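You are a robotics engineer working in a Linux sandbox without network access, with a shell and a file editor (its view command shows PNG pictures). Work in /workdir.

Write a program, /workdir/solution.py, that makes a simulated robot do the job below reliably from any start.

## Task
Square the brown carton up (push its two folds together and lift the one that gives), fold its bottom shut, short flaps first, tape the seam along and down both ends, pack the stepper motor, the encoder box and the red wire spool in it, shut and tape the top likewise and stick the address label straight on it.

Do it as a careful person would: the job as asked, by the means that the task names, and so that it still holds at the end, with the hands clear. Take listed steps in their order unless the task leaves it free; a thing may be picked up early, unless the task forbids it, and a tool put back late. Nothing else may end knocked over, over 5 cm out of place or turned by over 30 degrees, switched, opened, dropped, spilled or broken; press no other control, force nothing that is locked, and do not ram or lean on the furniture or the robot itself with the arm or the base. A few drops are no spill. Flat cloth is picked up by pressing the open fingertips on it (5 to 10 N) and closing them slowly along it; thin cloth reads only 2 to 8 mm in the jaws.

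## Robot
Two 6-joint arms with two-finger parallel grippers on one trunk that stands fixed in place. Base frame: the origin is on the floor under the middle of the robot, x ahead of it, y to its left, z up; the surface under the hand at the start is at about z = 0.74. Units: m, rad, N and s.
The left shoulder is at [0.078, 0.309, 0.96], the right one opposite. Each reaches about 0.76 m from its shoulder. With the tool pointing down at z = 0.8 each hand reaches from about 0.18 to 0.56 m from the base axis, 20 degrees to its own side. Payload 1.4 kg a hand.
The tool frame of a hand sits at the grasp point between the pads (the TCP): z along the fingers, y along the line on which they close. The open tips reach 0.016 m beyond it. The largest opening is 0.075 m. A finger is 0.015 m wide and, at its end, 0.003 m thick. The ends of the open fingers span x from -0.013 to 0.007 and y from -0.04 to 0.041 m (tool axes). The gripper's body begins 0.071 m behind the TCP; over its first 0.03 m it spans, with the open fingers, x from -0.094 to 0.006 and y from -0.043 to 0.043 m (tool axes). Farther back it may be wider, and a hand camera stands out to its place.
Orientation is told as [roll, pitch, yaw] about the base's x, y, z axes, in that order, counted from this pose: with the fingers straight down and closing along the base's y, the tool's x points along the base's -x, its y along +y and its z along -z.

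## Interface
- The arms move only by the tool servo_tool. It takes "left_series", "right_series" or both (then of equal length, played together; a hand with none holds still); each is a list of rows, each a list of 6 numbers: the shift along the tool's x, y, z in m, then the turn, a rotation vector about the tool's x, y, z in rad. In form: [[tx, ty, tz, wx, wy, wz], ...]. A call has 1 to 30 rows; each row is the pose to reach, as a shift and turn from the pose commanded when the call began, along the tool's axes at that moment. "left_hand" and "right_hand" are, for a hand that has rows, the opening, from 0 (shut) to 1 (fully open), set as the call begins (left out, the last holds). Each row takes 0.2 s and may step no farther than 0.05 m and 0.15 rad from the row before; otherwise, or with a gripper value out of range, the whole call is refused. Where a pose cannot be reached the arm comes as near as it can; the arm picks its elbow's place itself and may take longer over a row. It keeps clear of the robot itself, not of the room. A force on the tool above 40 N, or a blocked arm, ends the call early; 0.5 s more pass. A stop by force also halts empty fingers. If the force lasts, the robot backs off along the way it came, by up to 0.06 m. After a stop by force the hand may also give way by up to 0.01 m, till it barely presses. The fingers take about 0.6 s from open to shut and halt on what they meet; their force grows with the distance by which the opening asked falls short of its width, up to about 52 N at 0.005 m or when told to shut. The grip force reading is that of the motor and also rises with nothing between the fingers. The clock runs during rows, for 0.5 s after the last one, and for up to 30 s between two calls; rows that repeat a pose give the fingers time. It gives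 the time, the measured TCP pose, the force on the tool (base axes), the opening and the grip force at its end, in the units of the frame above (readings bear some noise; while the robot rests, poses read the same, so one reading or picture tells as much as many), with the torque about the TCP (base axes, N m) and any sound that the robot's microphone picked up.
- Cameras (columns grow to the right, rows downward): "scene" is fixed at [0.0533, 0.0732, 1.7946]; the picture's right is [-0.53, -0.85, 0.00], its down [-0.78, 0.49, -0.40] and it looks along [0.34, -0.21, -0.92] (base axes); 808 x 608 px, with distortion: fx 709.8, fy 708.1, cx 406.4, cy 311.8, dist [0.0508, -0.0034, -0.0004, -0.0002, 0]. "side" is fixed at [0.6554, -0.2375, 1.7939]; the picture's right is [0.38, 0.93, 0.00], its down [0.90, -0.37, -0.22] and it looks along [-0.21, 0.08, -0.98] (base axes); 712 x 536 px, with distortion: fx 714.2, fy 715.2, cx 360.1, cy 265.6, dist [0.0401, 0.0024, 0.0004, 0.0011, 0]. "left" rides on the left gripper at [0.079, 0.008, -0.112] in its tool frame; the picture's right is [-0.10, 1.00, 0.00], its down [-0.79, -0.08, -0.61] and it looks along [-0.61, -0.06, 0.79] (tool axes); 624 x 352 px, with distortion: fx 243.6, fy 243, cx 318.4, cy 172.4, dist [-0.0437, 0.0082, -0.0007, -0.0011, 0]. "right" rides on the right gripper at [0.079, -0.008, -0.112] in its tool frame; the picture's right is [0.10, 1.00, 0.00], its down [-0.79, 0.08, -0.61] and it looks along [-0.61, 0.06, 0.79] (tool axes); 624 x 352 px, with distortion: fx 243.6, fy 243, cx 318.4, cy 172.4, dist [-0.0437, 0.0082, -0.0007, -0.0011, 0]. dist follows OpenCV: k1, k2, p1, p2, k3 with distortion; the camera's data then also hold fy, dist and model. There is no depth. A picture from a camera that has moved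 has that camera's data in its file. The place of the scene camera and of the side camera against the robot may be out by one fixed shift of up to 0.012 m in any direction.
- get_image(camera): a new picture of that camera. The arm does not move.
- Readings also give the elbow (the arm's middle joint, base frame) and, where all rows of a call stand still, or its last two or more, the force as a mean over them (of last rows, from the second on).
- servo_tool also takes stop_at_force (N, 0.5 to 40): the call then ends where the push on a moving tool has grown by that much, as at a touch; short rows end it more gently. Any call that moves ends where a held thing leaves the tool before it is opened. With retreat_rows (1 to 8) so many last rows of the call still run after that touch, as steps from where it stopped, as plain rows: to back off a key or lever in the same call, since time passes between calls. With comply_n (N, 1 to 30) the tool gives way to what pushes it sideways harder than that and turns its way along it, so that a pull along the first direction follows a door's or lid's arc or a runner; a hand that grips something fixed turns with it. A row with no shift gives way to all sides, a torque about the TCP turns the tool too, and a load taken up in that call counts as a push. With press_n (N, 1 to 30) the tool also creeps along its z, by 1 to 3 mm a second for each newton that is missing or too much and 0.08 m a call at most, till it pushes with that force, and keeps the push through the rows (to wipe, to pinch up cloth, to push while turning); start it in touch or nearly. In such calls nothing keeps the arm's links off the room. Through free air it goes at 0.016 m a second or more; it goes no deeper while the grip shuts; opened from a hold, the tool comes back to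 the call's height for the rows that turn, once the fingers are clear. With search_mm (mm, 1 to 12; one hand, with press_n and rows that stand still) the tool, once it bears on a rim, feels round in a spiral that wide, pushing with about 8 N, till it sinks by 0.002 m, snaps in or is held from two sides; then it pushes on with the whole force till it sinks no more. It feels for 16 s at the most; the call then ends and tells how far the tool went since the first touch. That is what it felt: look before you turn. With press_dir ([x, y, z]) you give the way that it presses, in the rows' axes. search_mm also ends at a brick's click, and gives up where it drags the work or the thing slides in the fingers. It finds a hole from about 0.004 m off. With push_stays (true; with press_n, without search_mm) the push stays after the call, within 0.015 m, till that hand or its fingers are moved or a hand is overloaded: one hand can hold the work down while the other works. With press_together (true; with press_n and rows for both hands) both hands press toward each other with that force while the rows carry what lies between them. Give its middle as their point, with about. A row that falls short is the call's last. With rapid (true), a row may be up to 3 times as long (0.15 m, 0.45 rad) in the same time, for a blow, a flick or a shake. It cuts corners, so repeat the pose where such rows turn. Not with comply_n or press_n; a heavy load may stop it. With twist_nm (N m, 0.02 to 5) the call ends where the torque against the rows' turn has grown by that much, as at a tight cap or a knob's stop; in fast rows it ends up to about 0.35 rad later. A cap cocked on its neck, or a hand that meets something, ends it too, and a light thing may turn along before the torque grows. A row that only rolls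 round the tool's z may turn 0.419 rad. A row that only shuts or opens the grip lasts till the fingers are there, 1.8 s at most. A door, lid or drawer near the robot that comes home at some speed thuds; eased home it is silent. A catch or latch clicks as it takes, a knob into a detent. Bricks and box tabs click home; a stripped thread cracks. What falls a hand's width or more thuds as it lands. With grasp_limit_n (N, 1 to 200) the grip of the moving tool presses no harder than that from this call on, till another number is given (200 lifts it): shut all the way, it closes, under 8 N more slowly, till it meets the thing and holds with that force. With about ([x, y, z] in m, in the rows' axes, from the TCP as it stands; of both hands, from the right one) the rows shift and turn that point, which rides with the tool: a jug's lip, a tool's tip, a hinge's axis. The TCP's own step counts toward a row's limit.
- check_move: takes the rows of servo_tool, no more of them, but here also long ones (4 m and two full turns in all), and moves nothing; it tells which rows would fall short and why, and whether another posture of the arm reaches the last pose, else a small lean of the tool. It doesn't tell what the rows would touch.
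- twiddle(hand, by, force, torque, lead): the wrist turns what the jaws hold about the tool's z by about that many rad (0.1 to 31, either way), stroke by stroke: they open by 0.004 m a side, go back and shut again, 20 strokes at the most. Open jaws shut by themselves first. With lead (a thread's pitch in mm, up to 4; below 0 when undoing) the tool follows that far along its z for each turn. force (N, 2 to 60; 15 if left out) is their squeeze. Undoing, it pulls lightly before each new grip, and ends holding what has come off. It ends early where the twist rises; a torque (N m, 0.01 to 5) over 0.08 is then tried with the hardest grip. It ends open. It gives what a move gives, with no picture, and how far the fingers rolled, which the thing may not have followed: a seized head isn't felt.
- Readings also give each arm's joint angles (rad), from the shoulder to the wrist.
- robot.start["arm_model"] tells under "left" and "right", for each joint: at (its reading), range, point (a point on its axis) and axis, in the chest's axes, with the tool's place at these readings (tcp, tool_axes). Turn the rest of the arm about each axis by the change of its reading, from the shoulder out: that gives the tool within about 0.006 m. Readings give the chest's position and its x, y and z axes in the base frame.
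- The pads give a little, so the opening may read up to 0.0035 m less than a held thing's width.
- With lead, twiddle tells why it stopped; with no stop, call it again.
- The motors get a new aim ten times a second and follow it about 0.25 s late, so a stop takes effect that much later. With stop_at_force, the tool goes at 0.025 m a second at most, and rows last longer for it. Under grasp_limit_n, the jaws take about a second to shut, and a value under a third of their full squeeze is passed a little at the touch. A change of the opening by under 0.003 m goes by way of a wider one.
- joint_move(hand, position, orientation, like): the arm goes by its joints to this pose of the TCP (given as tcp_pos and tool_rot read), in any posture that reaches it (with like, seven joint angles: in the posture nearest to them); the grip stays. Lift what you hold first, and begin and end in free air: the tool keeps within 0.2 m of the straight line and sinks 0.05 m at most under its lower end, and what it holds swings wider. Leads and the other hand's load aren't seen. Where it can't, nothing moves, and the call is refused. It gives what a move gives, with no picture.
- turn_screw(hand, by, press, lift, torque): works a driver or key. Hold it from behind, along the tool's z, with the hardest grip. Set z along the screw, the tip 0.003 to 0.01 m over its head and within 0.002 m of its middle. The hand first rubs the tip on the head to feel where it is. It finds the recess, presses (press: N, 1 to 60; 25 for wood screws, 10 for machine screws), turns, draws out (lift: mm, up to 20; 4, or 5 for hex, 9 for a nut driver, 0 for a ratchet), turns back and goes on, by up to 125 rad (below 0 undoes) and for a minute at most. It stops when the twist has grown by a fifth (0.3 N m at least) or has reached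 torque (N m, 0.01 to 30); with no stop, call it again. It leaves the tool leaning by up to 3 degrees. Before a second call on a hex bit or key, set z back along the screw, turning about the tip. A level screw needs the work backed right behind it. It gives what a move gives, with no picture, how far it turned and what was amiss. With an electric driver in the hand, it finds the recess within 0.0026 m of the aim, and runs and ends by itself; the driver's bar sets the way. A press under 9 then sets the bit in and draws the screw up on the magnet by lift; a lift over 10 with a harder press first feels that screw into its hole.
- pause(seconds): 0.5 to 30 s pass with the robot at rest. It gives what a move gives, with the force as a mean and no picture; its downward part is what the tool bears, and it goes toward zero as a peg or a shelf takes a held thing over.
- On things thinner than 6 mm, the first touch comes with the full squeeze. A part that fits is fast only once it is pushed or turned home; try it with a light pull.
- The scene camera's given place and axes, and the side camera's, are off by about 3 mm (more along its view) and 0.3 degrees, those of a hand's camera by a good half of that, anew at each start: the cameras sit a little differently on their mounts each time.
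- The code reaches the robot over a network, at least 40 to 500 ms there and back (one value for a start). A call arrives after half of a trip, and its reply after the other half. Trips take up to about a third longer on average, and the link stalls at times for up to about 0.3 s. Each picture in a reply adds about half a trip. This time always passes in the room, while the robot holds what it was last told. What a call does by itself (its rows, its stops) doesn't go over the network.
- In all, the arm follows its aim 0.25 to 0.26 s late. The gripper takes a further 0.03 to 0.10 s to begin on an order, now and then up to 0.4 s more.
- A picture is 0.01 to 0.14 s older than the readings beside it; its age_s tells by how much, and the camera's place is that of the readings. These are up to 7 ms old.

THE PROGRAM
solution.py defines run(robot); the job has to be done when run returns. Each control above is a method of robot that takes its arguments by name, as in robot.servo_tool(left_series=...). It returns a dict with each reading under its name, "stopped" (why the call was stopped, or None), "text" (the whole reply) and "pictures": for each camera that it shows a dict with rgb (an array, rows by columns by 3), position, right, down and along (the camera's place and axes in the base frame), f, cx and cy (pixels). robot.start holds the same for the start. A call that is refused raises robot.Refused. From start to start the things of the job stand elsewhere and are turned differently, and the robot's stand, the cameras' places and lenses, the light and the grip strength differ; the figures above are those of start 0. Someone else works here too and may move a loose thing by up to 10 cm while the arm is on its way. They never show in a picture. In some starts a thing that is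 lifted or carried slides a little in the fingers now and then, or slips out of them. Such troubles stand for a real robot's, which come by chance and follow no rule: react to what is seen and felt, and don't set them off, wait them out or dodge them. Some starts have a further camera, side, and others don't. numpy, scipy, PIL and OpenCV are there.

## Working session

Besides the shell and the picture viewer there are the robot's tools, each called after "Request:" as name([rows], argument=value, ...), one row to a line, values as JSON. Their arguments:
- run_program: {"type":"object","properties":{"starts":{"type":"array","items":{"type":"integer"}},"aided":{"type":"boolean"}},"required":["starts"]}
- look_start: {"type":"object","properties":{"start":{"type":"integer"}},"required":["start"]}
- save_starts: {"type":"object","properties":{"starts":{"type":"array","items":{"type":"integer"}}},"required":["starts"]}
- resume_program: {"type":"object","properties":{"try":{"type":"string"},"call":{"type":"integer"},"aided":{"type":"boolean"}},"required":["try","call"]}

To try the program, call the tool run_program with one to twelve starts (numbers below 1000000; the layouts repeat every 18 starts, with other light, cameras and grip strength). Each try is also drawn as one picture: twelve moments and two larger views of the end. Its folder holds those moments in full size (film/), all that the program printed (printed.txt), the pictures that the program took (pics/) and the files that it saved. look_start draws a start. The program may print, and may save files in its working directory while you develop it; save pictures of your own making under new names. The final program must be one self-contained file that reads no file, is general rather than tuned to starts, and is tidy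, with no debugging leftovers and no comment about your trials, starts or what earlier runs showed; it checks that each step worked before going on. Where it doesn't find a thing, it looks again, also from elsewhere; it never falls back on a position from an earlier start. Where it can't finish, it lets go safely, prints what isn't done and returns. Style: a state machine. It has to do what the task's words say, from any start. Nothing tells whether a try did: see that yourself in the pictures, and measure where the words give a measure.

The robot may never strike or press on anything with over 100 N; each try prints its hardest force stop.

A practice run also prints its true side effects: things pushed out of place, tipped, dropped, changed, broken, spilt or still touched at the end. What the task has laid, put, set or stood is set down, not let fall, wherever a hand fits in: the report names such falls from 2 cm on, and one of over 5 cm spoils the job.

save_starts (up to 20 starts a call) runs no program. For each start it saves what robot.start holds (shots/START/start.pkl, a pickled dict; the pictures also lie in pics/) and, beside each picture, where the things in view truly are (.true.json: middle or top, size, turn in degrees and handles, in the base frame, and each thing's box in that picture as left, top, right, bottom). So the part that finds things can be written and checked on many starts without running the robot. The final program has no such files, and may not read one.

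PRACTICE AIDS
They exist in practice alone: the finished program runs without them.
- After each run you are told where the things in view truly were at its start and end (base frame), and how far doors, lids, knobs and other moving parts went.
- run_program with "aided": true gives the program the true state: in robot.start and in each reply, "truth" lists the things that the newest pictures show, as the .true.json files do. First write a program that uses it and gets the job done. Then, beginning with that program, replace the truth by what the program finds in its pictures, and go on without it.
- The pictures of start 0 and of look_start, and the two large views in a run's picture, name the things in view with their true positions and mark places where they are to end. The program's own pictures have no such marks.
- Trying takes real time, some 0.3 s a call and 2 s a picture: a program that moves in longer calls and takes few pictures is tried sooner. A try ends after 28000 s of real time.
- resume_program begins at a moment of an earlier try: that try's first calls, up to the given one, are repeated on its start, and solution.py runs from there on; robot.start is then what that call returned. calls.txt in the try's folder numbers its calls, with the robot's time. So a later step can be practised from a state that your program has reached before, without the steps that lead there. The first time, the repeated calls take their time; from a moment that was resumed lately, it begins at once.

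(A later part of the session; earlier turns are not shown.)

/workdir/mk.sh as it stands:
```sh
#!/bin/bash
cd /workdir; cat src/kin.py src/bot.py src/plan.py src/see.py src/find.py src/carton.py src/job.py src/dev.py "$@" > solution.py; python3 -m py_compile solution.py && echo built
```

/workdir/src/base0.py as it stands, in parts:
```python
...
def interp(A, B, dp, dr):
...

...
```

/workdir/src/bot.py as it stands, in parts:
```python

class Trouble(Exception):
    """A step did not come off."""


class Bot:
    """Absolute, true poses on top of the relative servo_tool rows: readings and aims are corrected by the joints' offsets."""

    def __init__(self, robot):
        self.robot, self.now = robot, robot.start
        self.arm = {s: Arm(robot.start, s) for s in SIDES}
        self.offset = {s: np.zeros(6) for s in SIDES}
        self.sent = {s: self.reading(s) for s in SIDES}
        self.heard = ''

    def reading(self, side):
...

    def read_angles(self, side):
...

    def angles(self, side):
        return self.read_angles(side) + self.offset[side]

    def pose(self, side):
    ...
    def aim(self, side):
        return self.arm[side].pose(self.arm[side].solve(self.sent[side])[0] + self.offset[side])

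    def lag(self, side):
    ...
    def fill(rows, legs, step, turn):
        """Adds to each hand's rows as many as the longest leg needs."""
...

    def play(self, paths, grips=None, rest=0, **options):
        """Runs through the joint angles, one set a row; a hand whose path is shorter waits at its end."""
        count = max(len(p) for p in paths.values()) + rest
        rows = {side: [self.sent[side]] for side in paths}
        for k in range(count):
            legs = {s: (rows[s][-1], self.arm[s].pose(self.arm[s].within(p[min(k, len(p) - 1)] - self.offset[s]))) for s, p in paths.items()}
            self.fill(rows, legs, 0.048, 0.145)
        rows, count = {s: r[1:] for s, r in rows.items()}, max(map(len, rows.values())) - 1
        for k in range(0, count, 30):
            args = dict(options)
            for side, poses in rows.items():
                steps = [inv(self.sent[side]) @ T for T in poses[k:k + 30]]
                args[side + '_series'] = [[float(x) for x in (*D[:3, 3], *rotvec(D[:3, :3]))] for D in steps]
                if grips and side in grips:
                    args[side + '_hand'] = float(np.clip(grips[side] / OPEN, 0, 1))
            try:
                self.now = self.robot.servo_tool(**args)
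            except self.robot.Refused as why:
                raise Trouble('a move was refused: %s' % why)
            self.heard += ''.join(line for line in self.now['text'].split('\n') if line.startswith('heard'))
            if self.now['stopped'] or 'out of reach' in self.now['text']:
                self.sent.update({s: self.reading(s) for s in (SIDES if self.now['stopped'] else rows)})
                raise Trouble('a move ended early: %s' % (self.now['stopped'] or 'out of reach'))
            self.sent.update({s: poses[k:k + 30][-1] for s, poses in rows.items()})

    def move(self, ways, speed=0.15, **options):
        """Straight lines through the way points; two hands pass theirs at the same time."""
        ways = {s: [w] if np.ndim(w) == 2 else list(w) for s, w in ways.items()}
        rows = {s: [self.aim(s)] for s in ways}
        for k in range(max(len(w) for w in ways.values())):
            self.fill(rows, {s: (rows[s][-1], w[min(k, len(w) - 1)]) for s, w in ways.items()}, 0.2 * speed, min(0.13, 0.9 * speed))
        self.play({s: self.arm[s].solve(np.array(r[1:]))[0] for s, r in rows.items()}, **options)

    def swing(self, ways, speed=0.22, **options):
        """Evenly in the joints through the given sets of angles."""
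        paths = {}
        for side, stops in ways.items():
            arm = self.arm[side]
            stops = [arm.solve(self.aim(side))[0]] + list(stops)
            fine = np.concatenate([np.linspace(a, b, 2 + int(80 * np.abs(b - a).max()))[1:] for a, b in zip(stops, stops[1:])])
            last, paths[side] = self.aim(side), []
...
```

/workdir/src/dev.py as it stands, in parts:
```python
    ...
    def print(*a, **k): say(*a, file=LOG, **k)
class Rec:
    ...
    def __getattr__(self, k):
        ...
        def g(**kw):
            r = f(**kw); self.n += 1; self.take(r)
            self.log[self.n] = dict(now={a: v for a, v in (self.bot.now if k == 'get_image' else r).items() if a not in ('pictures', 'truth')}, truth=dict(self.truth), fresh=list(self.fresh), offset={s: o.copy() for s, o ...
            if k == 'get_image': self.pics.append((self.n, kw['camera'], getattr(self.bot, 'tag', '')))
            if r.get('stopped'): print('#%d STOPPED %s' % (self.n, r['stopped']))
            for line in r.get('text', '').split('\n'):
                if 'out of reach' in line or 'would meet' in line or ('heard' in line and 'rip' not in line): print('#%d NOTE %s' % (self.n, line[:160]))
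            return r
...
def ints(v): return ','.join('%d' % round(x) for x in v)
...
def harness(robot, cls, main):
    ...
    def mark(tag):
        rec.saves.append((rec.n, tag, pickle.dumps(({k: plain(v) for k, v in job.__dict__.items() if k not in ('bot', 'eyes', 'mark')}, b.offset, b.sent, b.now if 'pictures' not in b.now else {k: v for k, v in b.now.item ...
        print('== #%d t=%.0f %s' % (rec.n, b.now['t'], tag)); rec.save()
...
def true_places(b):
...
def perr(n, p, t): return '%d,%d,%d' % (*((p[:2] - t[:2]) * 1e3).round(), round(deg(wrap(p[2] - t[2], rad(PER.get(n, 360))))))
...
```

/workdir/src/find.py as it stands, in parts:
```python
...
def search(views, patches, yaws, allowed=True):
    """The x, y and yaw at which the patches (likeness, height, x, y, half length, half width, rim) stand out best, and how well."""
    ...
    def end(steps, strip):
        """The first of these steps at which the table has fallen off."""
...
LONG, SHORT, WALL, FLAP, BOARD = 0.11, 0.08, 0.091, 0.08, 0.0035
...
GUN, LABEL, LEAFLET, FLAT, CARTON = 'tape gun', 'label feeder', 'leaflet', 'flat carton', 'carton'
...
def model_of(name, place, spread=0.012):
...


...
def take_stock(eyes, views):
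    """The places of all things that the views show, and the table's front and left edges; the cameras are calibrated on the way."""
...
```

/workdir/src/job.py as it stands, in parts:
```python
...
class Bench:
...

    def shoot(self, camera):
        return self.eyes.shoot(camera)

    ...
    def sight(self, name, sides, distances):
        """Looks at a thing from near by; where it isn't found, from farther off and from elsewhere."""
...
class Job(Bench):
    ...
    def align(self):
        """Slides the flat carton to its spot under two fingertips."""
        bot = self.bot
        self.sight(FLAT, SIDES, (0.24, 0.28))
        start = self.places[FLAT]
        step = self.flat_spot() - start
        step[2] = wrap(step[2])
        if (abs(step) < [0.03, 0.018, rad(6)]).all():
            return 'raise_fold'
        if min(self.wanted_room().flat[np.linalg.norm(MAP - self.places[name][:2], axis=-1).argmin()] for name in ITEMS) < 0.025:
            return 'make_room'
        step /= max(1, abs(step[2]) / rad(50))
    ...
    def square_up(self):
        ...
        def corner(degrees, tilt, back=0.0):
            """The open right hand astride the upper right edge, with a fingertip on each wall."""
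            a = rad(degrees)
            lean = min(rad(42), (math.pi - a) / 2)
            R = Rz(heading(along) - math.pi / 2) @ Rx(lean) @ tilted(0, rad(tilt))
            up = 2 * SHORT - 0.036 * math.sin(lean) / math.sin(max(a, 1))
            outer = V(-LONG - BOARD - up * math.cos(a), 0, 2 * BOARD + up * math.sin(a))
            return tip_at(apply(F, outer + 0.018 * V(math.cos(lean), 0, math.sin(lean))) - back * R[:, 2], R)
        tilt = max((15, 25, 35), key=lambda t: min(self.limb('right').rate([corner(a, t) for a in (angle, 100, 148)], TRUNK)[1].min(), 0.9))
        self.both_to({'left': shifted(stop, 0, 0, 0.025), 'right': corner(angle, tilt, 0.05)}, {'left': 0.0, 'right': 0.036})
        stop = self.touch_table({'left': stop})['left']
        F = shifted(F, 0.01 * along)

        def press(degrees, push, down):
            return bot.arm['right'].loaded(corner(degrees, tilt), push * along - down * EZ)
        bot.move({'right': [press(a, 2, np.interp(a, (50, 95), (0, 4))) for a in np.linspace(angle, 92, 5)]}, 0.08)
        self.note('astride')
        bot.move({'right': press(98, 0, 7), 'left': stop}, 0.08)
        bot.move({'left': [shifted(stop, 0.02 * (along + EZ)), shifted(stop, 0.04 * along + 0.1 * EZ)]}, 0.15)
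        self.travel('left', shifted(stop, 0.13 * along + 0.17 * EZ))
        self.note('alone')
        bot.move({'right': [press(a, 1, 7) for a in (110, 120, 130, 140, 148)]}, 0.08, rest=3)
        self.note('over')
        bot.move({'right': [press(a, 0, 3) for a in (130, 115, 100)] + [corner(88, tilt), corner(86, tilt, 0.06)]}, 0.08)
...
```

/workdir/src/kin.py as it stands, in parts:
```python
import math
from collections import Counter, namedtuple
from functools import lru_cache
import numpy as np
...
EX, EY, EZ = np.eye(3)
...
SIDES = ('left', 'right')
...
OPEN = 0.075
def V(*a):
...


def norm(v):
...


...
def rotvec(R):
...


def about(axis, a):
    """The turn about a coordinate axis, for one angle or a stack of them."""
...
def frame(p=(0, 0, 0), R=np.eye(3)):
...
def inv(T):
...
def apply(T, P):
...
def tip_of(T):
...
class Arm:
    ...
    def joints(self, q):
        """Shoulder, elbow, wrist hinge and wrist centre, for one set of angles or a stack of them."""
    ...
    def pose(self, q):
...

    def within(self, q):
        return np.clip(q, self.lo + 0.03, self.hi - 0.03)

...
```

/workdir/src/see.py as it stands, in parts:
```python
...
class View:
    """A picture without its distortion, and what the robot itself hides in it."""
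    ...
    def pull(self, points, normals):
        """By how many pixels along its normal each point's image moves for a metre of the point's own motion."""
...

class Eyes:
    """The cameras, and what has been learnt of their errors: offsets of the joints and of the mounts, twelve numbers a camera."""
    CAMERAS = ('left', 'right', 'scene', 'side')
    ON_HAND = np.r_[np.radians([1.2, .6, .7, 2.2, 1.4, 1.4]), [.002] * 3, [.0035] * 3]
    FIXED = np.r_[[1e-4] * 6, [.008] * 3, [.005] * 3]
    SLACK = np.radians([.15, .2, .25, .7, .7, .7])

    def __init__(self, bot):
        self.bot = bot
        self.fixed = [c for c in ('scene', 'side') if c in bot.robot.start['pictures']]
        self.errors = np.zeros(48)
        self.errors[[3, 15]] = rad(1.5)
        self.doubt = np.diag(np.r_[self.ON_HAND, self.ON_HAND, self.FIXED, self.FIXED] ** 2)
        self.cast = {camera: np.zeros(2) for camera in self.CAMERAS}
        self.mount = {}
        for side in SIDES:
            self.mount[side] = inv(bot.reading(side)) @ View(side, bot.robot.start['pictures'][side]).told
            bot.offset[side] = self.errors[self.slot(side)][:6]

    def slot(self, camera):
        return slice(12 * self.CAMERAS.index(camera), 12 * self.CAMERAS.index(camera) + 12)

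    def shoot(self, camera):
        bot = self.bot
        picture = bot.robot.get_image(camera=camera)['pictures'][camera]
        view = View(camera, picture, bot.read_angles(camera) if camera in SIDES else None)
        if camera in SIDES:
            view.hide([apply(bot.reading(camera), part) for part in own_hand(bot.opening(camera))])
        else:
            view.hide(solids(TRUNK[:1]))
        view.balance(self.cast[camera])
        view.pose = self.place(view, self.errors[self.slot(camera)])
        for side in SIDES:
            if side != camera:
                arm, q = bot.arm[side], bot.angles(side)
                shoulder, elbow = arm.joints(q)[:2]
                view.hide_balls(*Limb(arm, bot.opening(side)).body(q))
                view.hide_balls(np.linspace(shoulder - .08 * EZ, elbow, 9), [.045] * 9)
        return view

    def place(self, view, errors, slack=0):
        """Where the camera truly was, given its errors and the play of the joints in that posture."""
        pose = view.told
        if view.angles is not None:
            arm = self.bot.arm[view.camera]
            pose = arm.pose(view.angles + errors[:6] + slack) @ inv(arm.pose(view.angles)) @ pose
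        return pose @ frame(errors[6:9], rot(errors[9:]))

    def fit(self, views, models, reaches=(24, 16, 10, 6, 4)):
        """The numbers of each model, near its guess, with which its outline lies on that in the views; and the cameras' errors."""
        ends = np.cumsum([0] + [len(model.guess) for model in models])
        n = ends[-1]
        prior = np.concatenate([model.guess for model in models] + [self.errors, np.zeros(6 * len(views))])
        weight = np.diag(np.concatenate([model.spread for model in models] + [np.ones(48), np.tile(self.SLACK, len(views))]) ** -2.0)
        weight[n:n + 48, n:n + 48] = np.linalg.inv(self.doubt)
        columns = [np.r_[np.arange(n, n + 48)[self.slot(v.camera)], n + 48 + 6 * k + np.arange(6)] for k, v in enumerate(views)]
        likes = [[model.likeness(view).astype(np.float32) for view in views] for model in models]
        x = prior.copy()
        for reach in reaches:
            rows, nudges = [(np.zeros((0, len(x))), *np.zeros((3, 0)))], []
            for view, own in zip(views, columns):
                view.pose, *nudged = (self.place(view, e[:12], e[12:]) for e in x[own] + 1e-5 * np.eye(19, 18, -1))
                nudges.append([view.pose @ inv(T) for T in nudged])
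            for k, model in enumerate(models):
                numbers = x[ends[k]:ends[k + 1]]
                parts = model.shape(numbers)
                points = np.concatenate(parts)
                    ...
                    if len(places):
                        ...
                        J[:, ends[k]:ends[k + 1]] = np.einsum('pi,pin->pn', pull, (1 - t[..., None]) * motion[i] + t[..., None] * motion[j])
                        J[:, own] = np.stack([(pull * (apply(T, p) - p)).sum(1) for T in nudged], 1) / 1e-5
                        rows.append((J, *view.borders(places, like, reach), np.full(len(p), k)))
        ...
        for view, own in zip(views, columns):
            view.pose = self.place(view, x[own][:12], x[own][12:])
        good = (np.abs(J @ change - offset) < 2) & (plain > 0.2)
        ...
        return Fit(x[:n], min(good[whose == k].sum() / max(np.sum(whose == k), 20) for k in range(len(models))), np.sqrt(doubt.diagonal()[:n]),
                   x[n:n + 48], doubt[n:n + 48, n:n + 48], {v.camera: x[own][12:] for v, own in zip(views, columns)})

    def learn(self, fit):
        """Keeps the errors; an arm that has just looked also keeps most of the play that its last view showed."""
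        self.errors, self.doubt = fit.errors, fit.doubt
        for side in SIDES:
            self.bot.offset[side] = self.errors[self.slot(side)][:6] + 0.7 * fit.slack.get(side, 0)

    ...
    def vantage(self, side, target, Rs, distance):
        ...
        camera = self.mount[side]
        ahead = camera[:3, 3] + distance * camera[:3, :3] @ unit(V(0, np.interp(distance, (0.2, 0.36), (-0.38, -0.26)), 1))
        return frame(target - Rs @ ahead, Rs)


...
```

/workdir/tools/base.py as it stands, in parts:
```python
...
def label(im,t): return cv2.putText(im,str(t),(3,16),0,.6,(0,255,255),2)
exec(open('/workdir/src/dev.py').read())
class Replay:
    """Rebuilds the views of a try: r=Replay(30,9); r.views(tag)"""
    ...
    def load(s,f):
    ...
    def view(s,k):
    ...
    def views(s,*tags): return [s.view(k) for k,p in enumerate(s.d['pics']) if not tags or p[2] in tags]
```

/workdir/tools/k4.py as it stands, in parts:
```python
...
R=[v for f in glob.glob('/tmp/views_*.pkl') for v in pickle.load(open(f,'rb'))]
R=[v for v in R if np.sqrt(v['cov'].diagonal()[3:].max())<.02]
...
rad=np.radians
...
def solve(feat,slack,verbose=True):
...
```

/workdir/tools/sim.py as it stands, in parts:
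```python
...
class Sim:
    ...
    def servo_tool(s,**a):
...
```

```bash
cd /workdir && cat > /tmp/k6.py <<'EOF'
exec(open('/workdir/tools/k4.py').read().split("if __name__")[0])
def twist(v,axis,point):
    K=v['told']; Rt=K[:3,:3].T; return np.r_[Rt@np.cross(axis,K[:3,3]-point),Rt@axis]
def extra(v):
    s,e,h,w=v['joints']; u=lambda a:a/np.linalg.norm(a); out=np.array([np.cos(v['q'][0]),np.sin(v['q'][0]),0])
    return np.column_stack([twist(v,np.array([1,0,0.]),s),twist(v,np.array([0,1,0.]),s),twist(v,out,s),twist(v,u(e-s),s),twist(v,u(h-e),e),twist(v,u(w-h),h)])
for v in R:
    q=v['q']; J=v['Jc']
    v['blocks']=dict(sin1=np.c_[J*np.sin(q),J*np.cos(q)],sin2=np.c_[J*np.sin(2*q),J*np.cos(2*q)],g=J*(v['g']/[1,5,3,1,1,1]),gs=J*np.tanh(v['g']/.05),ex=extra(v),lin=J*(q-rad([0,30,90,50,0,0])),tau=J*v['tau'])
def per(sig,slack,show=False):
    tot=0
    for key in keys:
        Rk=[v for v in R if (v['run'][1],v['side'])==key]
        prior=np.r_[rad([1.3,.8,.8,2,1.8,1.5]),[.002]*3,[.0035]*3,np.concatenate([rad(np.resize(s,Rk[0]['blocks'][k].shape[1])) for k,s in sig.items()]+[[]])+1e-9]; rows=[]
        for v in Rk:
            A=np.hstack([v['Jc'],np.eye(6)]+[v['blocks'][k] for k in sig])
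            C=2*v['cov']+v['Jc']@np.diag(rad(np.array(slack))**2)@v['Jc'].T+np.diag([.0005]*3+[.001]*3)**2
            L=np.linalg.inv(np.linalg.cholesky(C)); rows.append((L@A,L@v['d'],np.linalg.slogdet(C)[1]))
        w=np.ones(len(Rk))
        for _ in range(4):
            H=np.diag(prior**-2.)+sum(a*A.T@A for a,(A,b,_) in zip(w,rows)); x=np.linalg.solve(H,sum(a*A.T@b for a,(A,b,_) in zip(w,rows)))
            chi=np.array([((A@x-b)**2).sum() for A,b,_ in rows]); w=12/(6+chi)
        tot+=.5*(12*np.log(1+chi/6).sum()+sum(r[2] for r in rows)+(x**2/prior**2).sum()+np.linalg.slogdet(H)[1]+2*np.log(prior).sum())
        if show: print(key,len(Rk),np.sort(chi)[::-1][:4].round(0),np.degrees(x[:6]).round(1), np.degrees(x[12:]).round(1))
    return round(float(tot),1)
if __name__=='__main__':
  S=np.array([.15,.2,.25,.7,.7,.7])*.35
  print(per({},S))
  for k in ('sin1','sin2','g','gs','ex','lin','tau'):
    print(k,[per({k:s},S) for s in (.25,.5,1)],'each',[round(per({k:np.eye(6)[j]*.7},S)-per({},S)) for j in range(6)])
EOF
python3 /tmp/k6.py
```

```text
152
-3719.6
sin1 [-3750.0, -3763.9, -3743.5] each [-7, -3, -13, -4, -22, 7]
sin2 [-3757.7, -3744.1, -3685.2] each [-2, 3, -11, -1, -10, 14]
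g [-3737.1, -3749.1, -3746.3] each [0, -2, -4, -10, -19, 0]
gs [-3726.8, -3722.6, -3706.7] each [0, 1, -2, 0, 3, -2]
ex [-3744.5, -3759.0, -3749.2] each [-10, -21, -15, 4, 6, 6]
lin [-3754.1, -3765.7, -3749.4] each [-1, -4, -11, -4, -21, 2]
tau [-3708.1, -3687.6, -3654.3] each [22, -2, 18, 13, 0, 3]
```

```bash
cd /workdir && cat > /tmp/k7.py <<'EOF'
exec(open('/tmp/k6.py').read().split("if __name__")[0])
for v in R:
    K=v['told']; v['blocks']['shift']=np.r_[K[:3,:3].T,np.zeros((3,3))]*.57   # 1 deg = 10 mm
S=np.array([.15,.2,.25,.7,.7,.7])*.3
sig={k:np.zeros(3 if k=='shift' else 6) for k in ('sin1','sin2','g','ex','lin','shift')}
best=per(sig,S)
for rnd in range(2):
  for k in sig:
    for j in range(len(sig[k])):
        for val in (0,.2,.5,1.):
            old=sig[k][j]
            if val==old: continue
            sig[k][j]=val; n=per({a:b for a,b in sig.items() if b.any()},S)
            if n<best-1.5 or (val==0 and n<best+1): best=n
            else: sig[k][j]=old
  for j in range(6):
    for f in (.5,1.5):
        S2=S.copy(); S2[j]*=f; n=per({a:b for a,b in sig.items() if b.any()},S2)
        if n<best-1: best=n; S=S2
  print(best,sig,S)
EOF
time python3 /tmp/k7.py
```

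```text
Traceback (most recent call last):
  File "/tmp/k7.py", line 1, in <module>
    exec(open('/tmp/k6.py').read().split("if __name__")[0])
    ~~~~^^^^^^^^^^^^^^^^^^^^^^^^^^^^^^^^^^^^^^^^^^^^^^^^^^^
  File "<string>", line 1
    exec(open('/workdir/tools/k4.py').read().split("
                                                   ^
SyntaxError: unterminated string literal (detected at line 1)

real	0m0.120s
user	0m0.098s
sys	0m0.016s
```

```bash
cd /workdir && sed -i "1s/.*/exec(open('\/tmp\/k6.py').read().rsplit('if __name__',1)[0])/" /tmp/k7.py && time python3 /tmp/k7.py
```

```text
152
-3835.7 {'sin1': array([0.5, 0.5, 0.5, 0.5, 0.5, 0.2]), 'sin2': array([0. , 0. , 0.2, 0. , 0. , 0. ]), 'g': array([0. , 0. , 0.5, 0.5, 0. , 0. ]), 'ex': array([0.5, 0.5, 1. , 0.5, 0. , 0. ]), 'lin': array([0. , 0. , 0. , 0. , 0.5, 0. ]), 'shift': array([0.5, 0.2, 0.5])} [0.04 0.09 0.04 0.1  0.21 0.21]
-3854.7 {'sin1': array([0., 0., 0., 0., 0., 0.]), 'sin2': array([0. , 0. , 0.2, 0. , 0. , 0. ]), 'g': array([0. , 0. , 0.5, 0.5, 0. , 0. ]), 'ex': array([0.5, 1. , 1. , 0. , 0. , 0. ]), 'lin': array([0. , 0. , 0. , 0. , 0.5, 0. ]), 'shift': array([0.5, 0.2, 0.5])} [0.07 0.14 0.04 0.1  0.21 0.21]
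real	0m17.301s
user	0m17.071s
sys	0m0.061s
```

```bash
cd /workdir && cat > tools/k8.py <<'EOF'
exec(open('/workdir/tools/k4.py').read().split("if __name__")[0])
u=lambda a:a/np.linalg.norm(a)
def basis(q,joints,T,g):
    """name -> world twist (v at origin, w)"""
    s,e,h,w=joints; out=np.array([np.cos(q[0]),np.sin(q[0]),0]); ez=np.array([0,0,1.]); side=np.cross(ez,out); I=np.eye(3)
    r=lambda a,p:np.r_[np.cross(p,a),a]; t=lambda a:np.r_[a*.573,0,0,0]
    a5=np.cross(side,u(w-h)); base=s-.02*out
    J=[r(ez,base),r(side,s),r(side,e),r(side,h),r(a5,w),r(T[:3,2],w)]
    B={'j%d'%(k+1):J[k] for k in range(6)}
    B.update(bx=r(I[0],base),by=r(I[1],base),out=r(out,s),up=r(u(e-s),s),upn=r(np.cross(side,u(e-s)),e),fore=r(u(h-e),e),foren=r(np.cross(side,u(h-e)),h),drop=r(u(w-h),h),w56=r(u(np.cross(a5,T[:3,2])),w),
             tx=t(I[0]),ty=t(I[1]),tz=t(I[2]),tout=t(out),tside=t(side),lup=t(u(e-s)),lfore=t(u(h-e)),ldrop=t(u(w-h)),ta5=t(a5))
    for k in range(6):
        B['l%d'%(k+1)]=J[k]*(q[k]-rad([0,30,90,50,0,0][k]))
        for f in (1,2): B['s%d_%d'%(k+1,f)]=J[k]*np.sin(f*q[k]); B['c%d_%d'%(k+1,f)]=J[k]*np.cos(f*q[k])
        if k: B['g%d'%(k+1)]=J[k]*g[k]/[1,5,3,1,1,.3][k]
    return B
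def at(B,T):
    Rt=T[:3,:3].T; return {k:np.r_[Rt@(b[:3]+np.cross(b[3:],T[:3,3])),Rt@b[3:]] for k,b in B.items()}
for v in R: v['B']=at(basis(v['q'],v['joints'],v['T'],v['g']),v['told'])
def one(key,sig,slack,views=None,mount=(.002,.0035)):
    Rk=views or [v for v in R if (v['run'][1],v['side'])==key]; names=[k for k in sig if sig[k]>0]
    prior=np.r_[rad([sig[k] for k in names]),[mount[0]]*3,[mount[1]]*3]; rows=[]
    for v in Rk:
        A=np.c_[np.column_stack([v['B'][k] for k in names]),np.eye(6)]
        C=2*v['cov']+v['Jc']@np.diag(rad(np.array(slack))**2)@v['Jc'].T+np.diag([.0005]*3+[.001]*3)**2
        L=np.linalg.inv(np.linalg.cholesky(C)); rows.append((L@A,L@v['d'],np.linalg.slogdet(C)[1]))
    w=np.ones(len(Rk))
    for _ in range(4):
        H=np.diag(prior**-2.)+sum(a*A.T@A for a,(A,b,_) in zip(w,rows)); x=np.linalg.solve(H,sum(a*A.T@b for a,(A,b,_) in zip(w,rows)))
        chi=np.array([((A@x-b)**2).sum() for A,b,_ in rows]); w=12/(6+chi)
    return .5*(12*np.log(1+chi/6).sum()+sum(r[2] for r in rows)+(x**2/prior**2).sum()+np.linalg.slogdet(H)[1]+2*np.log(prior).sum()),dict(zip(names,x)),chi
def per(sig,slack): return sum(one(k,sig,slack)[0] for k in keys)
if __name__=='__main__':
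    sig={k:0 for k in R[0]['B']}; sig.update(j1=1.3,j2=.8,j3=.8,j4=2,j5=1.8,j6=1.5,bx=.5,by=1,out=1,tx=.5,ty=.25,tz=.5); S=np.array([.07,.14,.07,.15,.25,.25]); best=per(sig,S)
    for rnd in range(4):
        for k in sig:
            for val in ((0,sig[k]*1.4,sig[k]/1.4) if sig[k] else (.25,.6,1.4)):
                old=sig[k]; sig[k]=val; n=per(sig,S)
                if n<best-(.3 if old else 3) or (val==0 and n<best+2.5): best=n; break
                else: sig[k]=old
        for j in range(6):
            for f in (.6,1.5):
                S2=S.copy(); S2[j]*=f; n=per(sig,S2)
                if n<best-.5: best=n; S=S2
        print(round(best),{k:round(s,2) for k,s in sig.items() if s},S)
    pickle.dump((sig,S),open('/tmp/sig.pkl','wb'))
    X=np.array([list(one(k,sig,S)[1].values()) for k in keys]); print([k for k in sig if sig[k]]); np.set_printoptions(precision=1)
    for k,x in zip(keys,X): print(k,np.degrees(x))
EOF
time python3 tools/k8.py
```

```text
152
-3864 {'j1': 0.93, 'j2': 0.8, 'j3': 1.12, 'j4': 1.43, 'j5': 1.8, 'j6': 2.1, 'bx': 0.5, 'by': 1, 'out': 1, 'tx': 0.5, 'ty': 0.25, 'tz': 0.5, 'lfore': 0.25, 'l5': 0.25, 's5_1': 0.6} [0.11 0.14 0.04 0.09 0.25 0.15]
-3868 {'j1': 0.66, 'j2': 1.12, 'j3': 1.12, 'j4': 1.43, 'j5': 1.8, 'j6': 2.1, 'bx': 0.5, 'by': 1, 'out': 1, 'w56': 0.25, 'tx': 0.5, 'ty': 0.25, 'tz': 0.5, 's5_1': 0.6} [0.11 0.21 0.04 0.09 0.25 0.15]
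-3868 {'j1': 0.66, 'j2': 1.12, 'j3': 1.12, 'j4': 1.43, 'j5': 1.8, 'j6': 2.1, 'bx': 0.5, 'by': 1, 'out': 1, 'w56': 0.25, 'tx': 0.5, 'ty': 0.25, 'tz': 0.5, 's5_1': 0.6} [0.11 0.21 0.04 0.09 0.25 0.15]
-3868 {'j1': 0.66, 'j2': 1.12, 'j3': 1.12, 'j4': 1.43, 'j5': 1.8, 'j6': 2.1, 'bx': 0.5, 'by': 1, 'out': 1, 'w56': 0.25, 'tx': 0.5, 'ty': 0.25, 'tz': 0.5, 's5_1': 0.6} [0.11 0.21 0.04 0.09 0.25 0.15]
['j1', 'j2', 'j3', 'j4', 'j5', 'j6', 'bx', 'by', 'out', 'w56', 'tx', 'ty', 'tz', 's5_1']
(0, 'left') [-1.4  2.3 -0.1  2.9 -3.6  0.8 -0.5 -2.  -0.5 -0.2  1.2  0.3 -0.9 -0.2]
(0, 'right') [-0.1 -0.   1.1  3.   0.2  2.6 -0.4 -0.6  1.4  0.2  1.1 -0.1 -0.7  0.8]
(1, 'left') [ 0.1  1.   2.1  1.3 -0.3 -2.1 -0.5 -1.3 -0.8  0.   0.8  0.3  0.4 -0.8]
(1, 'right') [-0.1 -0.1 -0.5 -1.3 -0.6  4.7 -0.2  0.2  1.4 -0.4 -0.2 -0.2  0.1 -0. ]
(6, 'left') [ 0.7 -0.8 -0.9 -1.6  1.2 -3.2  0.1  1.  -0.7 -0.3 -0.2  0.1  0.4 -0.7]
(6, 'right') [ 0.5  0.5 -0.1  0.8  1.5 -1.   0.6 -0.3 -0.1 -0.1  0.3 -0.1  0.1  0.1]
(7, 'left') [ 0.7  0.7  0.2 -0.3  1.2 -0.6  0.2 -0.8 -0.4 -0.  -0.1  0.1 -0.  -0.2]
(7, 'right') [-0.1  0.  -1.   0.9 -1.1 -1.5 -0.1  0.4 -0.6 -0.2  0.1 -0.1  0.4 -0. ]
(8, 'left') [-0.1  0.8  0.8  0.   1.5  3.7  0.5 -1.  -0.3  0.4 -0.1  0.5 -0.6  0.5]
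(8, 'right') [ 1.1 -0.3 -1.2 -1.6 -0.7  0.3 -0.1 -0.1 -1.5 -0.1  0.1  0.2  0.1  0. ]
(10, 'left') [ 0.1  0.7  0.3  0.9 -2.  -0.4 -0.2 -1.  -1.8  0.1  0.  -0.1  0.4 -1.4]
(10, 'right') [ 0.6 -0.  -1.4  0.2  1.1 -1.4  0.   0.3 -0.2 -0.  -0.4  0.  -0.2 -0.3]
(11, 'left') [ 0.2  1.8  0.2 -0.6  0.3 -1.  -0.2 -1.2 -0.7 -0.3  0.   0.1  0.4 -1. ]
(11, 'right') [ 0.5  0.8 -0.8 -0.  -1.8  2.5 -1.3  0.2  1.  -0.1 -0.3 -0.3  0.7  0.1]
(12, 'left') [ 0.9  0.7  1.   0.3  2.6 -0.7  0.5 -1.6 -0.4  0.3  0.2  0.3 -0.1 -0.3]
(12, 'right') [ 0.2 -0.5 -0.2 -1.3 -0.7  0.1 -1.   0.6  0.  -0.1 -0.3  0.4  0.2  0. ]
(17, 'left') [ 0.4  0.9  1.2  1.3  0.5  0.1 -0.1 -0.7  0.5  0.1  0.7  0.1  0.3  0.1]
(17, 'right') [ 1.3  0.3 -2.2 -1.5 -0.3 -3.7  0.2  1.4 -1.7 -0.4 -0.2  0.1  0.2  0.2]
real	0m41.397s
user	0m41.336s
sys	0m0.076s
```

```bash
cd /workdir && cat > /tmp/k9.py <<'EOF'
src=open('/workdir/tools/k8.py').read().rsplit("if __name__",1)[0]
ns={}; exec(src,ns)
exec(open('/workdir/tools/base.py').read())
sig,S=pickle.load(open('/tmp/sig.pkl','rb'))
for st,c in ((8,57),(11,93),(0,67)):
    r=Replay(36,st); e=r.d['log'][c]; r.bot.now=e['now']
    for s in SIDES:
        x=ns['one']((st,s),sig,S)[1]; a=r.bot.arm[s]; q=r.bot.read_angles(s); T=a.pose(q)
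        B=ns['basis'](q,a.joints(q),T,np.zeros(6)); tw=sum(B[k]*x[k] for k in x); p=tip_of(T); true=p+tw[:3]+np.cross(tw[3:],p)
        print(st,s,'believed-model',ints(1e3*(tip_of(a.pose(q+e['offset'][s]))-true)),'model tip',ints(1e3*true),'raw',ints(1e3*p))
EOF
python3 /tmp/k9.py
```

```text
152
8 left believed-model -7,-11,-1 model tip 487,9,733 raw 494,3,743
8 right believed-model -7,8,-3 model tip 519,-374,748 raw 502,-378,741
11 left believed-model -1,2,1 model tip 345,-43,741 raw 346,-46,742
11 right believed-model 3,3,-2 model tip 357,-420,747 raw 355,-425,742
0 left believed-model -11,6,2 model tip 394,-43,736 raw 393,-50,757
0 right believed-model -13,-9,0 model tip 388,-421,738 raw 394,-430,744
```

```bash
cd /workdir
python3 - <<'EOF'
s=open('src/kin.py').read()
s=s.replace('''    def within(self, q):''','''    def slips(self, q):
        """What each of the arm's flaws adds to the joint angles in this posture, or a stack of them.

        The flaws: six offsets of the joints, three tilts and three shifts of the mount, and a wrist that reads unevenly."""
        T, (shoulder, elbow, hinge, wrist) = self.pose(q), self.joints(q)
        out = about(2, q[..., 0])[..., 0]
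        side, fixed = np.cross(EZ, out), [axis + 0 * out for axis in (EX, EY, EZ)]
        axes = [(fixed[2], self.base), (side, shoulder), (side, elbow), (side, hinge), (np.cross(wrist - hinge, side) / self.drop, wrist),
                (T[..., :3, 2], wrist), (fixed[0], self.base), (fixed[1], self.base), (out, shoulder)]
        motions = np.stack([np.concatenate([np.cross(axis, T[..., :3, 3] - point), 0.2 * axis], -1) for axis, point in axes]
                           + [np.concatenate([axis, 0 * axis], -1) for axis in fixed], -2)
        joints = motions[..., :6, :]
        mount = np.linalg.solve(joints @ joints.swapaxes(-1, -2) + 4e-5 * np.eye(6), joints @ motions[..., 6:, :].swapaxes(-1, -2))
        own = np.eye(6) + 0 * mount
        return np.concatenate([own, mount, own[..., 4:5] * np.sin(q[..., 4, None, None])], -1)

    def within(self, q):''')
open('src/kin.py','w').write(s)

s=open('src/bot.py').read()
s=s.replace("readings and aims are corrected by the joints' offsets.","readings and aims are corrected for the arms' flaws.")
s=s.replace("self.offset = {s: np.zeros(6) for s in SIDES}","self.flaws = {s: np.zeros(FLAWS) for s in SIDES}")
s=s.replace('''        self.heard = \'\'
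''','''        self.heard, self.holding = '', set()
''')
s=s.replace('''    def angles(self, side):
        return self.read_angles(side) + self.offset[side]
''','''    def offset(self, side, q):
        return self.arm[side].slips(q) @ self.flaws[side]

    def angles(self, side):
        q = self.read_angles(side)
        return q + self.offset(side, q)
''')
s=s.replace('''        return self.arm[side].pose(self.arm[side].solve(self.sent[side])[0] + self.offset[side])
''','''        q = self.arm[side].solve(self.sent[side])[0]
        return self.arm[side].pose(q + self.offset(side, q))
''')
a=s.index("    def play("); b=s.index("    def move(")
s=s[:a]+'''    def play(self, paths, grips=None, rest=0, **options):
        """Runs through the joint angles, one set a row; a hand whose path is shorter waits at its end."""
        count, goals = max(map(len, paths.values())) + rest, {}
        for side, path in paths.items():
            q = true = np.array(path)[np.minimum(np.arange(count), len(path) - 1)]
            for _ in range(3):
                q = true - self.offset(side, q)
            goals[side] = self.arm[side].pose(self.arm[side].within(q))
        done = 0
        while done < count:
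            rows, passed = {side: [self.sent[side]] for side in paths}, []
            while len(passed) < 30 and done < count:
                self.fill(rows, {s: (rows[s][-1], goals[s][done]) for s in paths}, 0.048, 0.145)
                passed += [done] * (len(rows[side]) - len(passed) - 2) + [done + 1]
                done += 1
            done = passed[self.send({s: poses[1:31] for s, poses in rows.items()}, grips or {}, options) - 1]

    def send(self, rows, grips, options):
        """One call with these poses; tells how many of them were passed."""
        args = dict(options)
        for side, poses in rows.items():
            steps = [inv(self.sent[side]) @ T for T in poses]
            args[side + '_series'] = [[float(x) for x in (*D[:3, 3], *rotvec(D[:3, :3]))] for D in steps]
            if side in grips:
                args[side + '_hand'] = float(np.clip(grips[side] / OPEN, 0, 1))
        try:
            self.now = self.robot.servo_tool(**args)
        except self.robot.Refused as why:
            raise Trouble('a move was refused: %s' % why)
        self.heard += ''.join(line for line in self.now['text'].split('\\n') if line.startswith('heard'))
        stopped = self.now['stopped']
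        if not stopped and 'out of reach' not in self.now['text']:
            self.sent.update({s: poses[-1] for s, poses in rows.items()})
            return len(steps)
        # After a stop a hand that was not moving stays where it has been pushed to.
        self.sent.update({s: self.reading(s) for s in (SIDES if stopped else rows)})
        lost = re.search(r'row (\\d+) \\((\\w+) hand\\): the held thing left', stopped or '')
        if lost and lost[2] not in self.holding:
            return int(np.clip(int(lost[1]) - 1, 1, len(steps)))
        raise Trouble('a move ended early: %s' % (stopped or 'out of reach'))

'''+s[b:]
s=s.replace('''class Trouble(Exception):''','''FLAWS = 13


class Trouble(Exception):''')
open('src/bot.py','w').write(s)
s=open('src/kin.py').read().replace("import math\n","import math\nimport re\n"); open('src/kin.py','w').write(s)

s=open('src/see.py').read()
a=s.index("class Eyes:"); b=s.index("    def shoot(")
s=s[:a]+'''class Eyes:
    """The cameras, and what has been learnt of their errors: for each the flaws of its arm, then its own shift and turn."""
    CAMERAS = ('left', 'right', 'scene', 'side')
    ON_HAND = np.r_[np.radians([.8, 1.1, 1.1, 1.5, 1.8, 2, .6, .9, 1]), .005, .003, .005, rad(.6), [.002] * 3, [.0035] * 3]
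    FIXED = np.r_[[1e-4] * FLAWS, [.008] * 3, [.005] * 3]
    SLACK = np.radians([.13, .22, .1, .2, .32, .25])
    EACH, ALL = FLAWS + 6, 4 * (FLAWS + 6)

    def __init__(self, bot):
        self.bot = bot
        self.fixed = [c for c in ('scene', 'side') if c in bot.robot.start['pictures']]
        self.errors = np.zeros(self.ALL)
        self.doubt = np.diag(np.r_[self.ON_HAND, self.ON_HAND, self.FIXED, self.FIXED] ** 2)
        self.cast = {camera: np.zeros(2) for camera in self.CAMERAS}
        self.mount = {side: inv(bot.reading(side)) @ View(side, bot.robot.start['pictures'][side]).told for side in SIDES}

    def slot(self, camera):
        return self.EACH * self.CAMERAS.index(camera) + np.arange(self.EACH)

'''+s[b:]
s=s.replace('''        view.pose = self.place(view, self.errors[self.slot(camera)])
''','''        view.pose = self.place(view, np.r_[self.errors[self.slot(camera)], np.zeros(6)])
''')
a=s.index("    def place("); b=s.index("    def fit(")
s=s[:a]+'''    def place(self, view, errors):
        """Where the camera truly was, given its errors and then the play of the joints in that posture; also for a stack of such."""
        pose, shift, turn, slack = view.told, *np.split(errors[..., FLAWS:], [3, 6], -1)
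        if view.angles is not None:
            arm = self.bot.arm[view.camera]
            pose = arm.pose(view.angles + errors[..., :FLAWS] @ arm.slips(view.angles).T + slack) @ inv(arm.pose(view.angles)) @ pose
        return pose @ frame(shift, Rotation.from_rotvec(turn).as_matrix())

'''+s[b:]
s=s.replace('''        n = ends[-1]
''','''        n, m = ends[-1], ends[-1] + self.ALL
''')
s=s.replace("np.ones(48)","np.ones(self.ALL)").replace("weight[n:n + 48, n:n + 48]","weight[n:m, n:m]")
s=s.replace("np.r_[np.arange(n, n + 48)[self.slot(v.camera)], n + 48 + 6 * k + np.arange(6)]","np.r_[n + self.slot(v.camera), m + 6 * k + np.arange(6)]")
s=s.replace("view.pose, *nudged = (self.place(view, e[:12], e[12:]) for e in x[own] + 1e-5 * np.eye(19, 18, -1))\n                nudges.append([view.pose @ inv(T) for T in nudged])","view.pose, *nudged = self.place(view, x[own] + 1e-5 * np.eye(len(own) + 1, len(own), -1))\n                nudges.append((view.pose @ np.linalg.inv(nudged) - np.eye(4))[:, :3] / 1e-5)")
s=s.replace("J[:, own] = np.stack([(pull * (apply(T, p) - p)).sum(1) for T in nudged], 1) / 1e-5","J[:, own] = (pull[:, :, None] * np.c_[p, np.ones(len(p))][:, None]).reshape(-1, 12) @ nudged.reshape(-1, 12).T")
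s=s.replace("view.pose = self.place(view, x[own][:12], x[own][12:])","view.pose = self.place(view, x[own])")
s=s.replace("x[n:n + 48], doubt[n:n + 48, n:n + 48], {v.camera: x[own][12:] for","x[n:m], doubt[n:m, n:m], {v.camera: x[own][-6:] for")
s=s.replace('''            self.bot.offset[side] = self.errors[self.slot(side)][:6] + 0.7 * fit.slack.get(side, 0)''','''            self.bot.flaws[side] = self.errors[self.slot(side)][:FLAWS]
            self.bot.flaws[side][:6] += 0.5 * fit.slack.get(side, 0)''')
s=s.replace("keeps most of the play","keeps half of the play")
s=s.replace("np.interp(distance, (0.2, 0.36), (-0.38, -0.26))","np.interp(distance, (0.22, 0.3), (-0.37, -0.2))")
open('src/see.py','w').write(s)

s=open('src/job.py').read()
s=s.replace("self.sight(FLAT, SIDES, (0.24, 0.28))","self.sight(FLAT, SIDES, (0.3, 0.33))")
s=s.replace('''            up = 2 * SHORT - 0.036 * math.sin(lean) / math.sin(max(a, 1))
            outer = V(-LONG - BOARD - up * math.cos(a), 0, 2 * BOARD + up * math.sin(a))
''','''            slope = max(a, math.pi / 2 - lean)
            edge = V(-LONG - BOARD - 2 * SHORT * math.cos(a), 0, 2 * BOARD + 2 * SHORT * math.sin(a))
            outer = edge + np.interp(degrees, (50, 90), (0.028, 0.036)) * math.sin(lean) * V(1 / math.tan(slope), 0, -1)
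''')
s=s.replace("np.linspace(angle, 92, 5)","np.linspace(angle, 92, 7)")
open('src/job.py','w').write(s)
s=open('src/dev.py').read()
s=s.replace("offset={s: o.copy() for s, o in self.bot.offset.items()}","flaws={s: o.copy() for s, o in self.bot.flaws.items()}").replace("b.offset, b.sent","(b.flaws, b.holding), b.sent")
open('src/dev.py','w').write(s)
EOF
grep -n "offset" src/*.py | grep -v "see.py" | head -20
cat > /tmp/d4.py <<'EOF'
exec(open('/workdir/tools/base.py').read())
class B: pass
r=Replay(36,8); a=r.bot.arm['right']; q=np.radians([10,40,80,50,-30,20.]); S=a.slips(q); print(S.round(2)); print(np.abs(a.slips(np.array([q,q]))[1]-S).max())
T=a.pose(q); T2=a.pose(q+S[:,9]*.001); print((T2-T)[:3,3]*1e3); T2=a.pose(q+S[:,7]*.001); print(rotvec(T2[:3,:3]@T[:3,:3].T)*1e3)
for n,st,c in ((36,8,57),(36,11,93),(36,0,67),(35,1,0),(35,7,0),(34,10,0),(34,17,0),(33,6,0),(36,12,0)):
    START=st; r=Replay(n,st); V0=r.views('survey'); t=time.process_time(); P,f,l=take_stock(r.eyes,V0); b=B(); b.robot=B(); b.robot.truth=V0[-1].truth; T=true_places(b)
    print(n,st,' '.join('%s:%s' % (k[:3], perr(k, p, T[k])) for k, p in P.items() if k in T),'%.1fs'%(time.process_time()-t))
    if c:
        W=[v for v in r.views('align') if v.n<c][-2:]; b.robot.truth=W[-1].truth; T=true_places(b); fit=r.eyes.fit(W,[model_of(FLAT,T[FLAT])],(20,14,10,6,4,3)); r.eyes.learn(fit); d=fit.numbers-T[FLAT]
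        r.bot.now=r.d['log'][c]['now']; print('   flat err',perr(FLAT,fit.numbers,T[FLAT]),'%.2f'%fit.share,[ints(1e3*tip_of(r.bot.pose(s))) for s in SIDES])
EOF
python3 /tmp/d4.py
```

```text
src/bot.py:27:    def offset(self, side, q):
src/bot.py:32:        return q + self.offset(side, q)
src/bot.py:39:        return self.arm[side].pose(q + self.offset(side, q))
src/bot.py:60:                q = true - self.offset(side, q)
src/job.py:412:    def end_grasp(self, side, path, offset, rigid):
src/job.py:420:        ways = np.array([tip_at(apply(T, (LONG + BOARD + 0.004) * out + offset), (T if rigid else path[len(path) // 2])[:3, :3] @ Rs) for T in path])
src/kin.py:188:        The flaws: six offsets of the joints, three tilts and three shifts of the mount, and a wrist that reads unevenly."""
[[ 1.    0.    0.    0.    0.    0.   -0.13 -0.02 -0.13 -0.39  2.21 -0.   -0.  ]
 [ 0.    1.    0.    0.    0.    0.   -0.18  1.   -0.01  3.94  0.35 -1.17 -0.  ]
 [ 0.    0.    1.    0.    0.    0.    0.    0.05  0.01 -6.71 -0.52 -2.14 -0.  ]
 [ 0.    0.    0.    1.    0.    0.   -0.02 -0.07 -0.03  2.97 -1.08  3.3  -0.  ]
 [ 0.    0.    0.    0.    1.    0.    0.99  0.17  1.01  0.07 -0.38  0.   -0.5 ]
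 [ 0.    0.    0.    0.    0.    1.    0.05  0.01  0.05 -0.43  2.51  0.01 -0.  ]]
0.0
[ 1.    -0.018 -0.015]
[-0.339  0.94  -0.061]
36 8 fla:3,-2,0 tap:6,-1,1 lab:0,0,0 enc:-2,0,1 red:1,-1,0 ste:3,-3,3 15.0s
   flat err 3,-6,1 0.86 ['493,10,739', '511,-380,740']
36 11 fla:1,1,0 tap:1,-1,0 lab:0,1,0 enc:1,0,-2 red:0,2,0 ste:0,1,6 17.3s
   flat err -4,-1,0 0.79 ['343,-45,744', '357,-421,744']
36 0 fla:-6,4,0 tap:-6,6,-1 lab:-8,4,0 enc:-5,6,0 red:-6,4,0 ste:-6,3,3 22.6s
   flat err -7,-5,0 0.81 ['384,-41,738', '384,-421,738']
35 1 fla:2,3,0 tap:4,0,2 lab:-2,3,0 enc:1,4,0 red:1,3,0 ste:1,2,0 17.7s
35 7 fla:1,-1,0 tap:2,-2,0 lab:0,-1,0 enc:-2,-2,-1 red:0,-1,0 ste:1,-1,-2 15.2s
34 10 fla:5,-2,0 tap:7,-1,1 lab:2,0,0 enc:2,-1,-1 red:2,-1,0 ste:4,0,0 15.6s
34 17 fla:1,-3,0 tap:3,-5,1 lab:-1,-2,0 enc:-1,-1,1 red:1,-1,0 ste:1,-3,-7 16.0s
33 6 fla:4,-3,0 tap:4,-4,0 lab:5,-2,0 enc:5,-5,-1 red:4,-1,0 ste:6,-2,-1 15.5s
36 12 fla:0,-3,0 tap:2,-4,0 lab:0,-4,0 enc:1,-1,0 red:1,-3,0 ste:1,-3,1 15.1s
```

```bash
cd /workdir && sed -i 's/(np.cross(wrist - hinge, side) \/ self.drop, wrist)/(np.cross(side, wrist - hinge) \/ self.drop, wrist)/' src/kin.py && python3 /tmp/d4.py | tail -14
```

```text
[ 0.995 -0.001 -0.002]
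[-0.     0.999 -0.001]
36 8 fla:4,-1,0 tap:6,0,0 lab:1,1,0 enc:-1,1,1 red:2,0,0 ste:4,-1,2 15.7s
   flat err 3,-5,0 0.87 ['493,9,738', '511,-380,740']
36 11 fla:1,1,0 tap:0,-1,0 lab:-1,1,0 enc:1,-1,-2 red:-1,2,0 ste:0,1,6 16.4s
   flat err -4,-2,0 0.78 ['342,-45,741', '357,-421,745']
36 0 fla:-7,4,0 tap:-7,6,-1 lab:-9,3,0 enc:-7,5,0 red:-7,3,0 ste:-7,3,2 14.6s
   flat err -7,-4,0 0.78 ['385,-38,737', '384,-421,739']
35 1 fla:2,3,0 tap:5,0,2 lab:-1,4,0 enc:2,4,0 red:1,4,0 ste:1,3,2 13.2s
35 7 fla:1,-1,0 tap:1,-2,0 lab:0,-1,0 enc:-2,-3,-1 red:-1,-1,0 ste:0,-1,-2 15.4s
34 10 fla:5,-1,0 tap:7,0,1 lab:2,0,0 enc:2,-1,-1 red:2,-1,0 ste:4,0,1 17.1s
34 17 fla:3,-3,0 tap:5,-4,1 lab:0,-2,0 enc:0,-1,1 red:2,-1,0 ste:2,-3,-7 13.2s
33 6 fla:4,-3,0 tap:3,-4,0 lab:4,-2,0 enc:4,-5,-1 red:4,-2,0 ste:5,-2,0 12.3s
36 12 fla:1,-3,0 tap:3,-4,0 lab:1,-3,0 enc:2,-1,0 red:1,-3,0 ste:1,-2,1 11.4s
```

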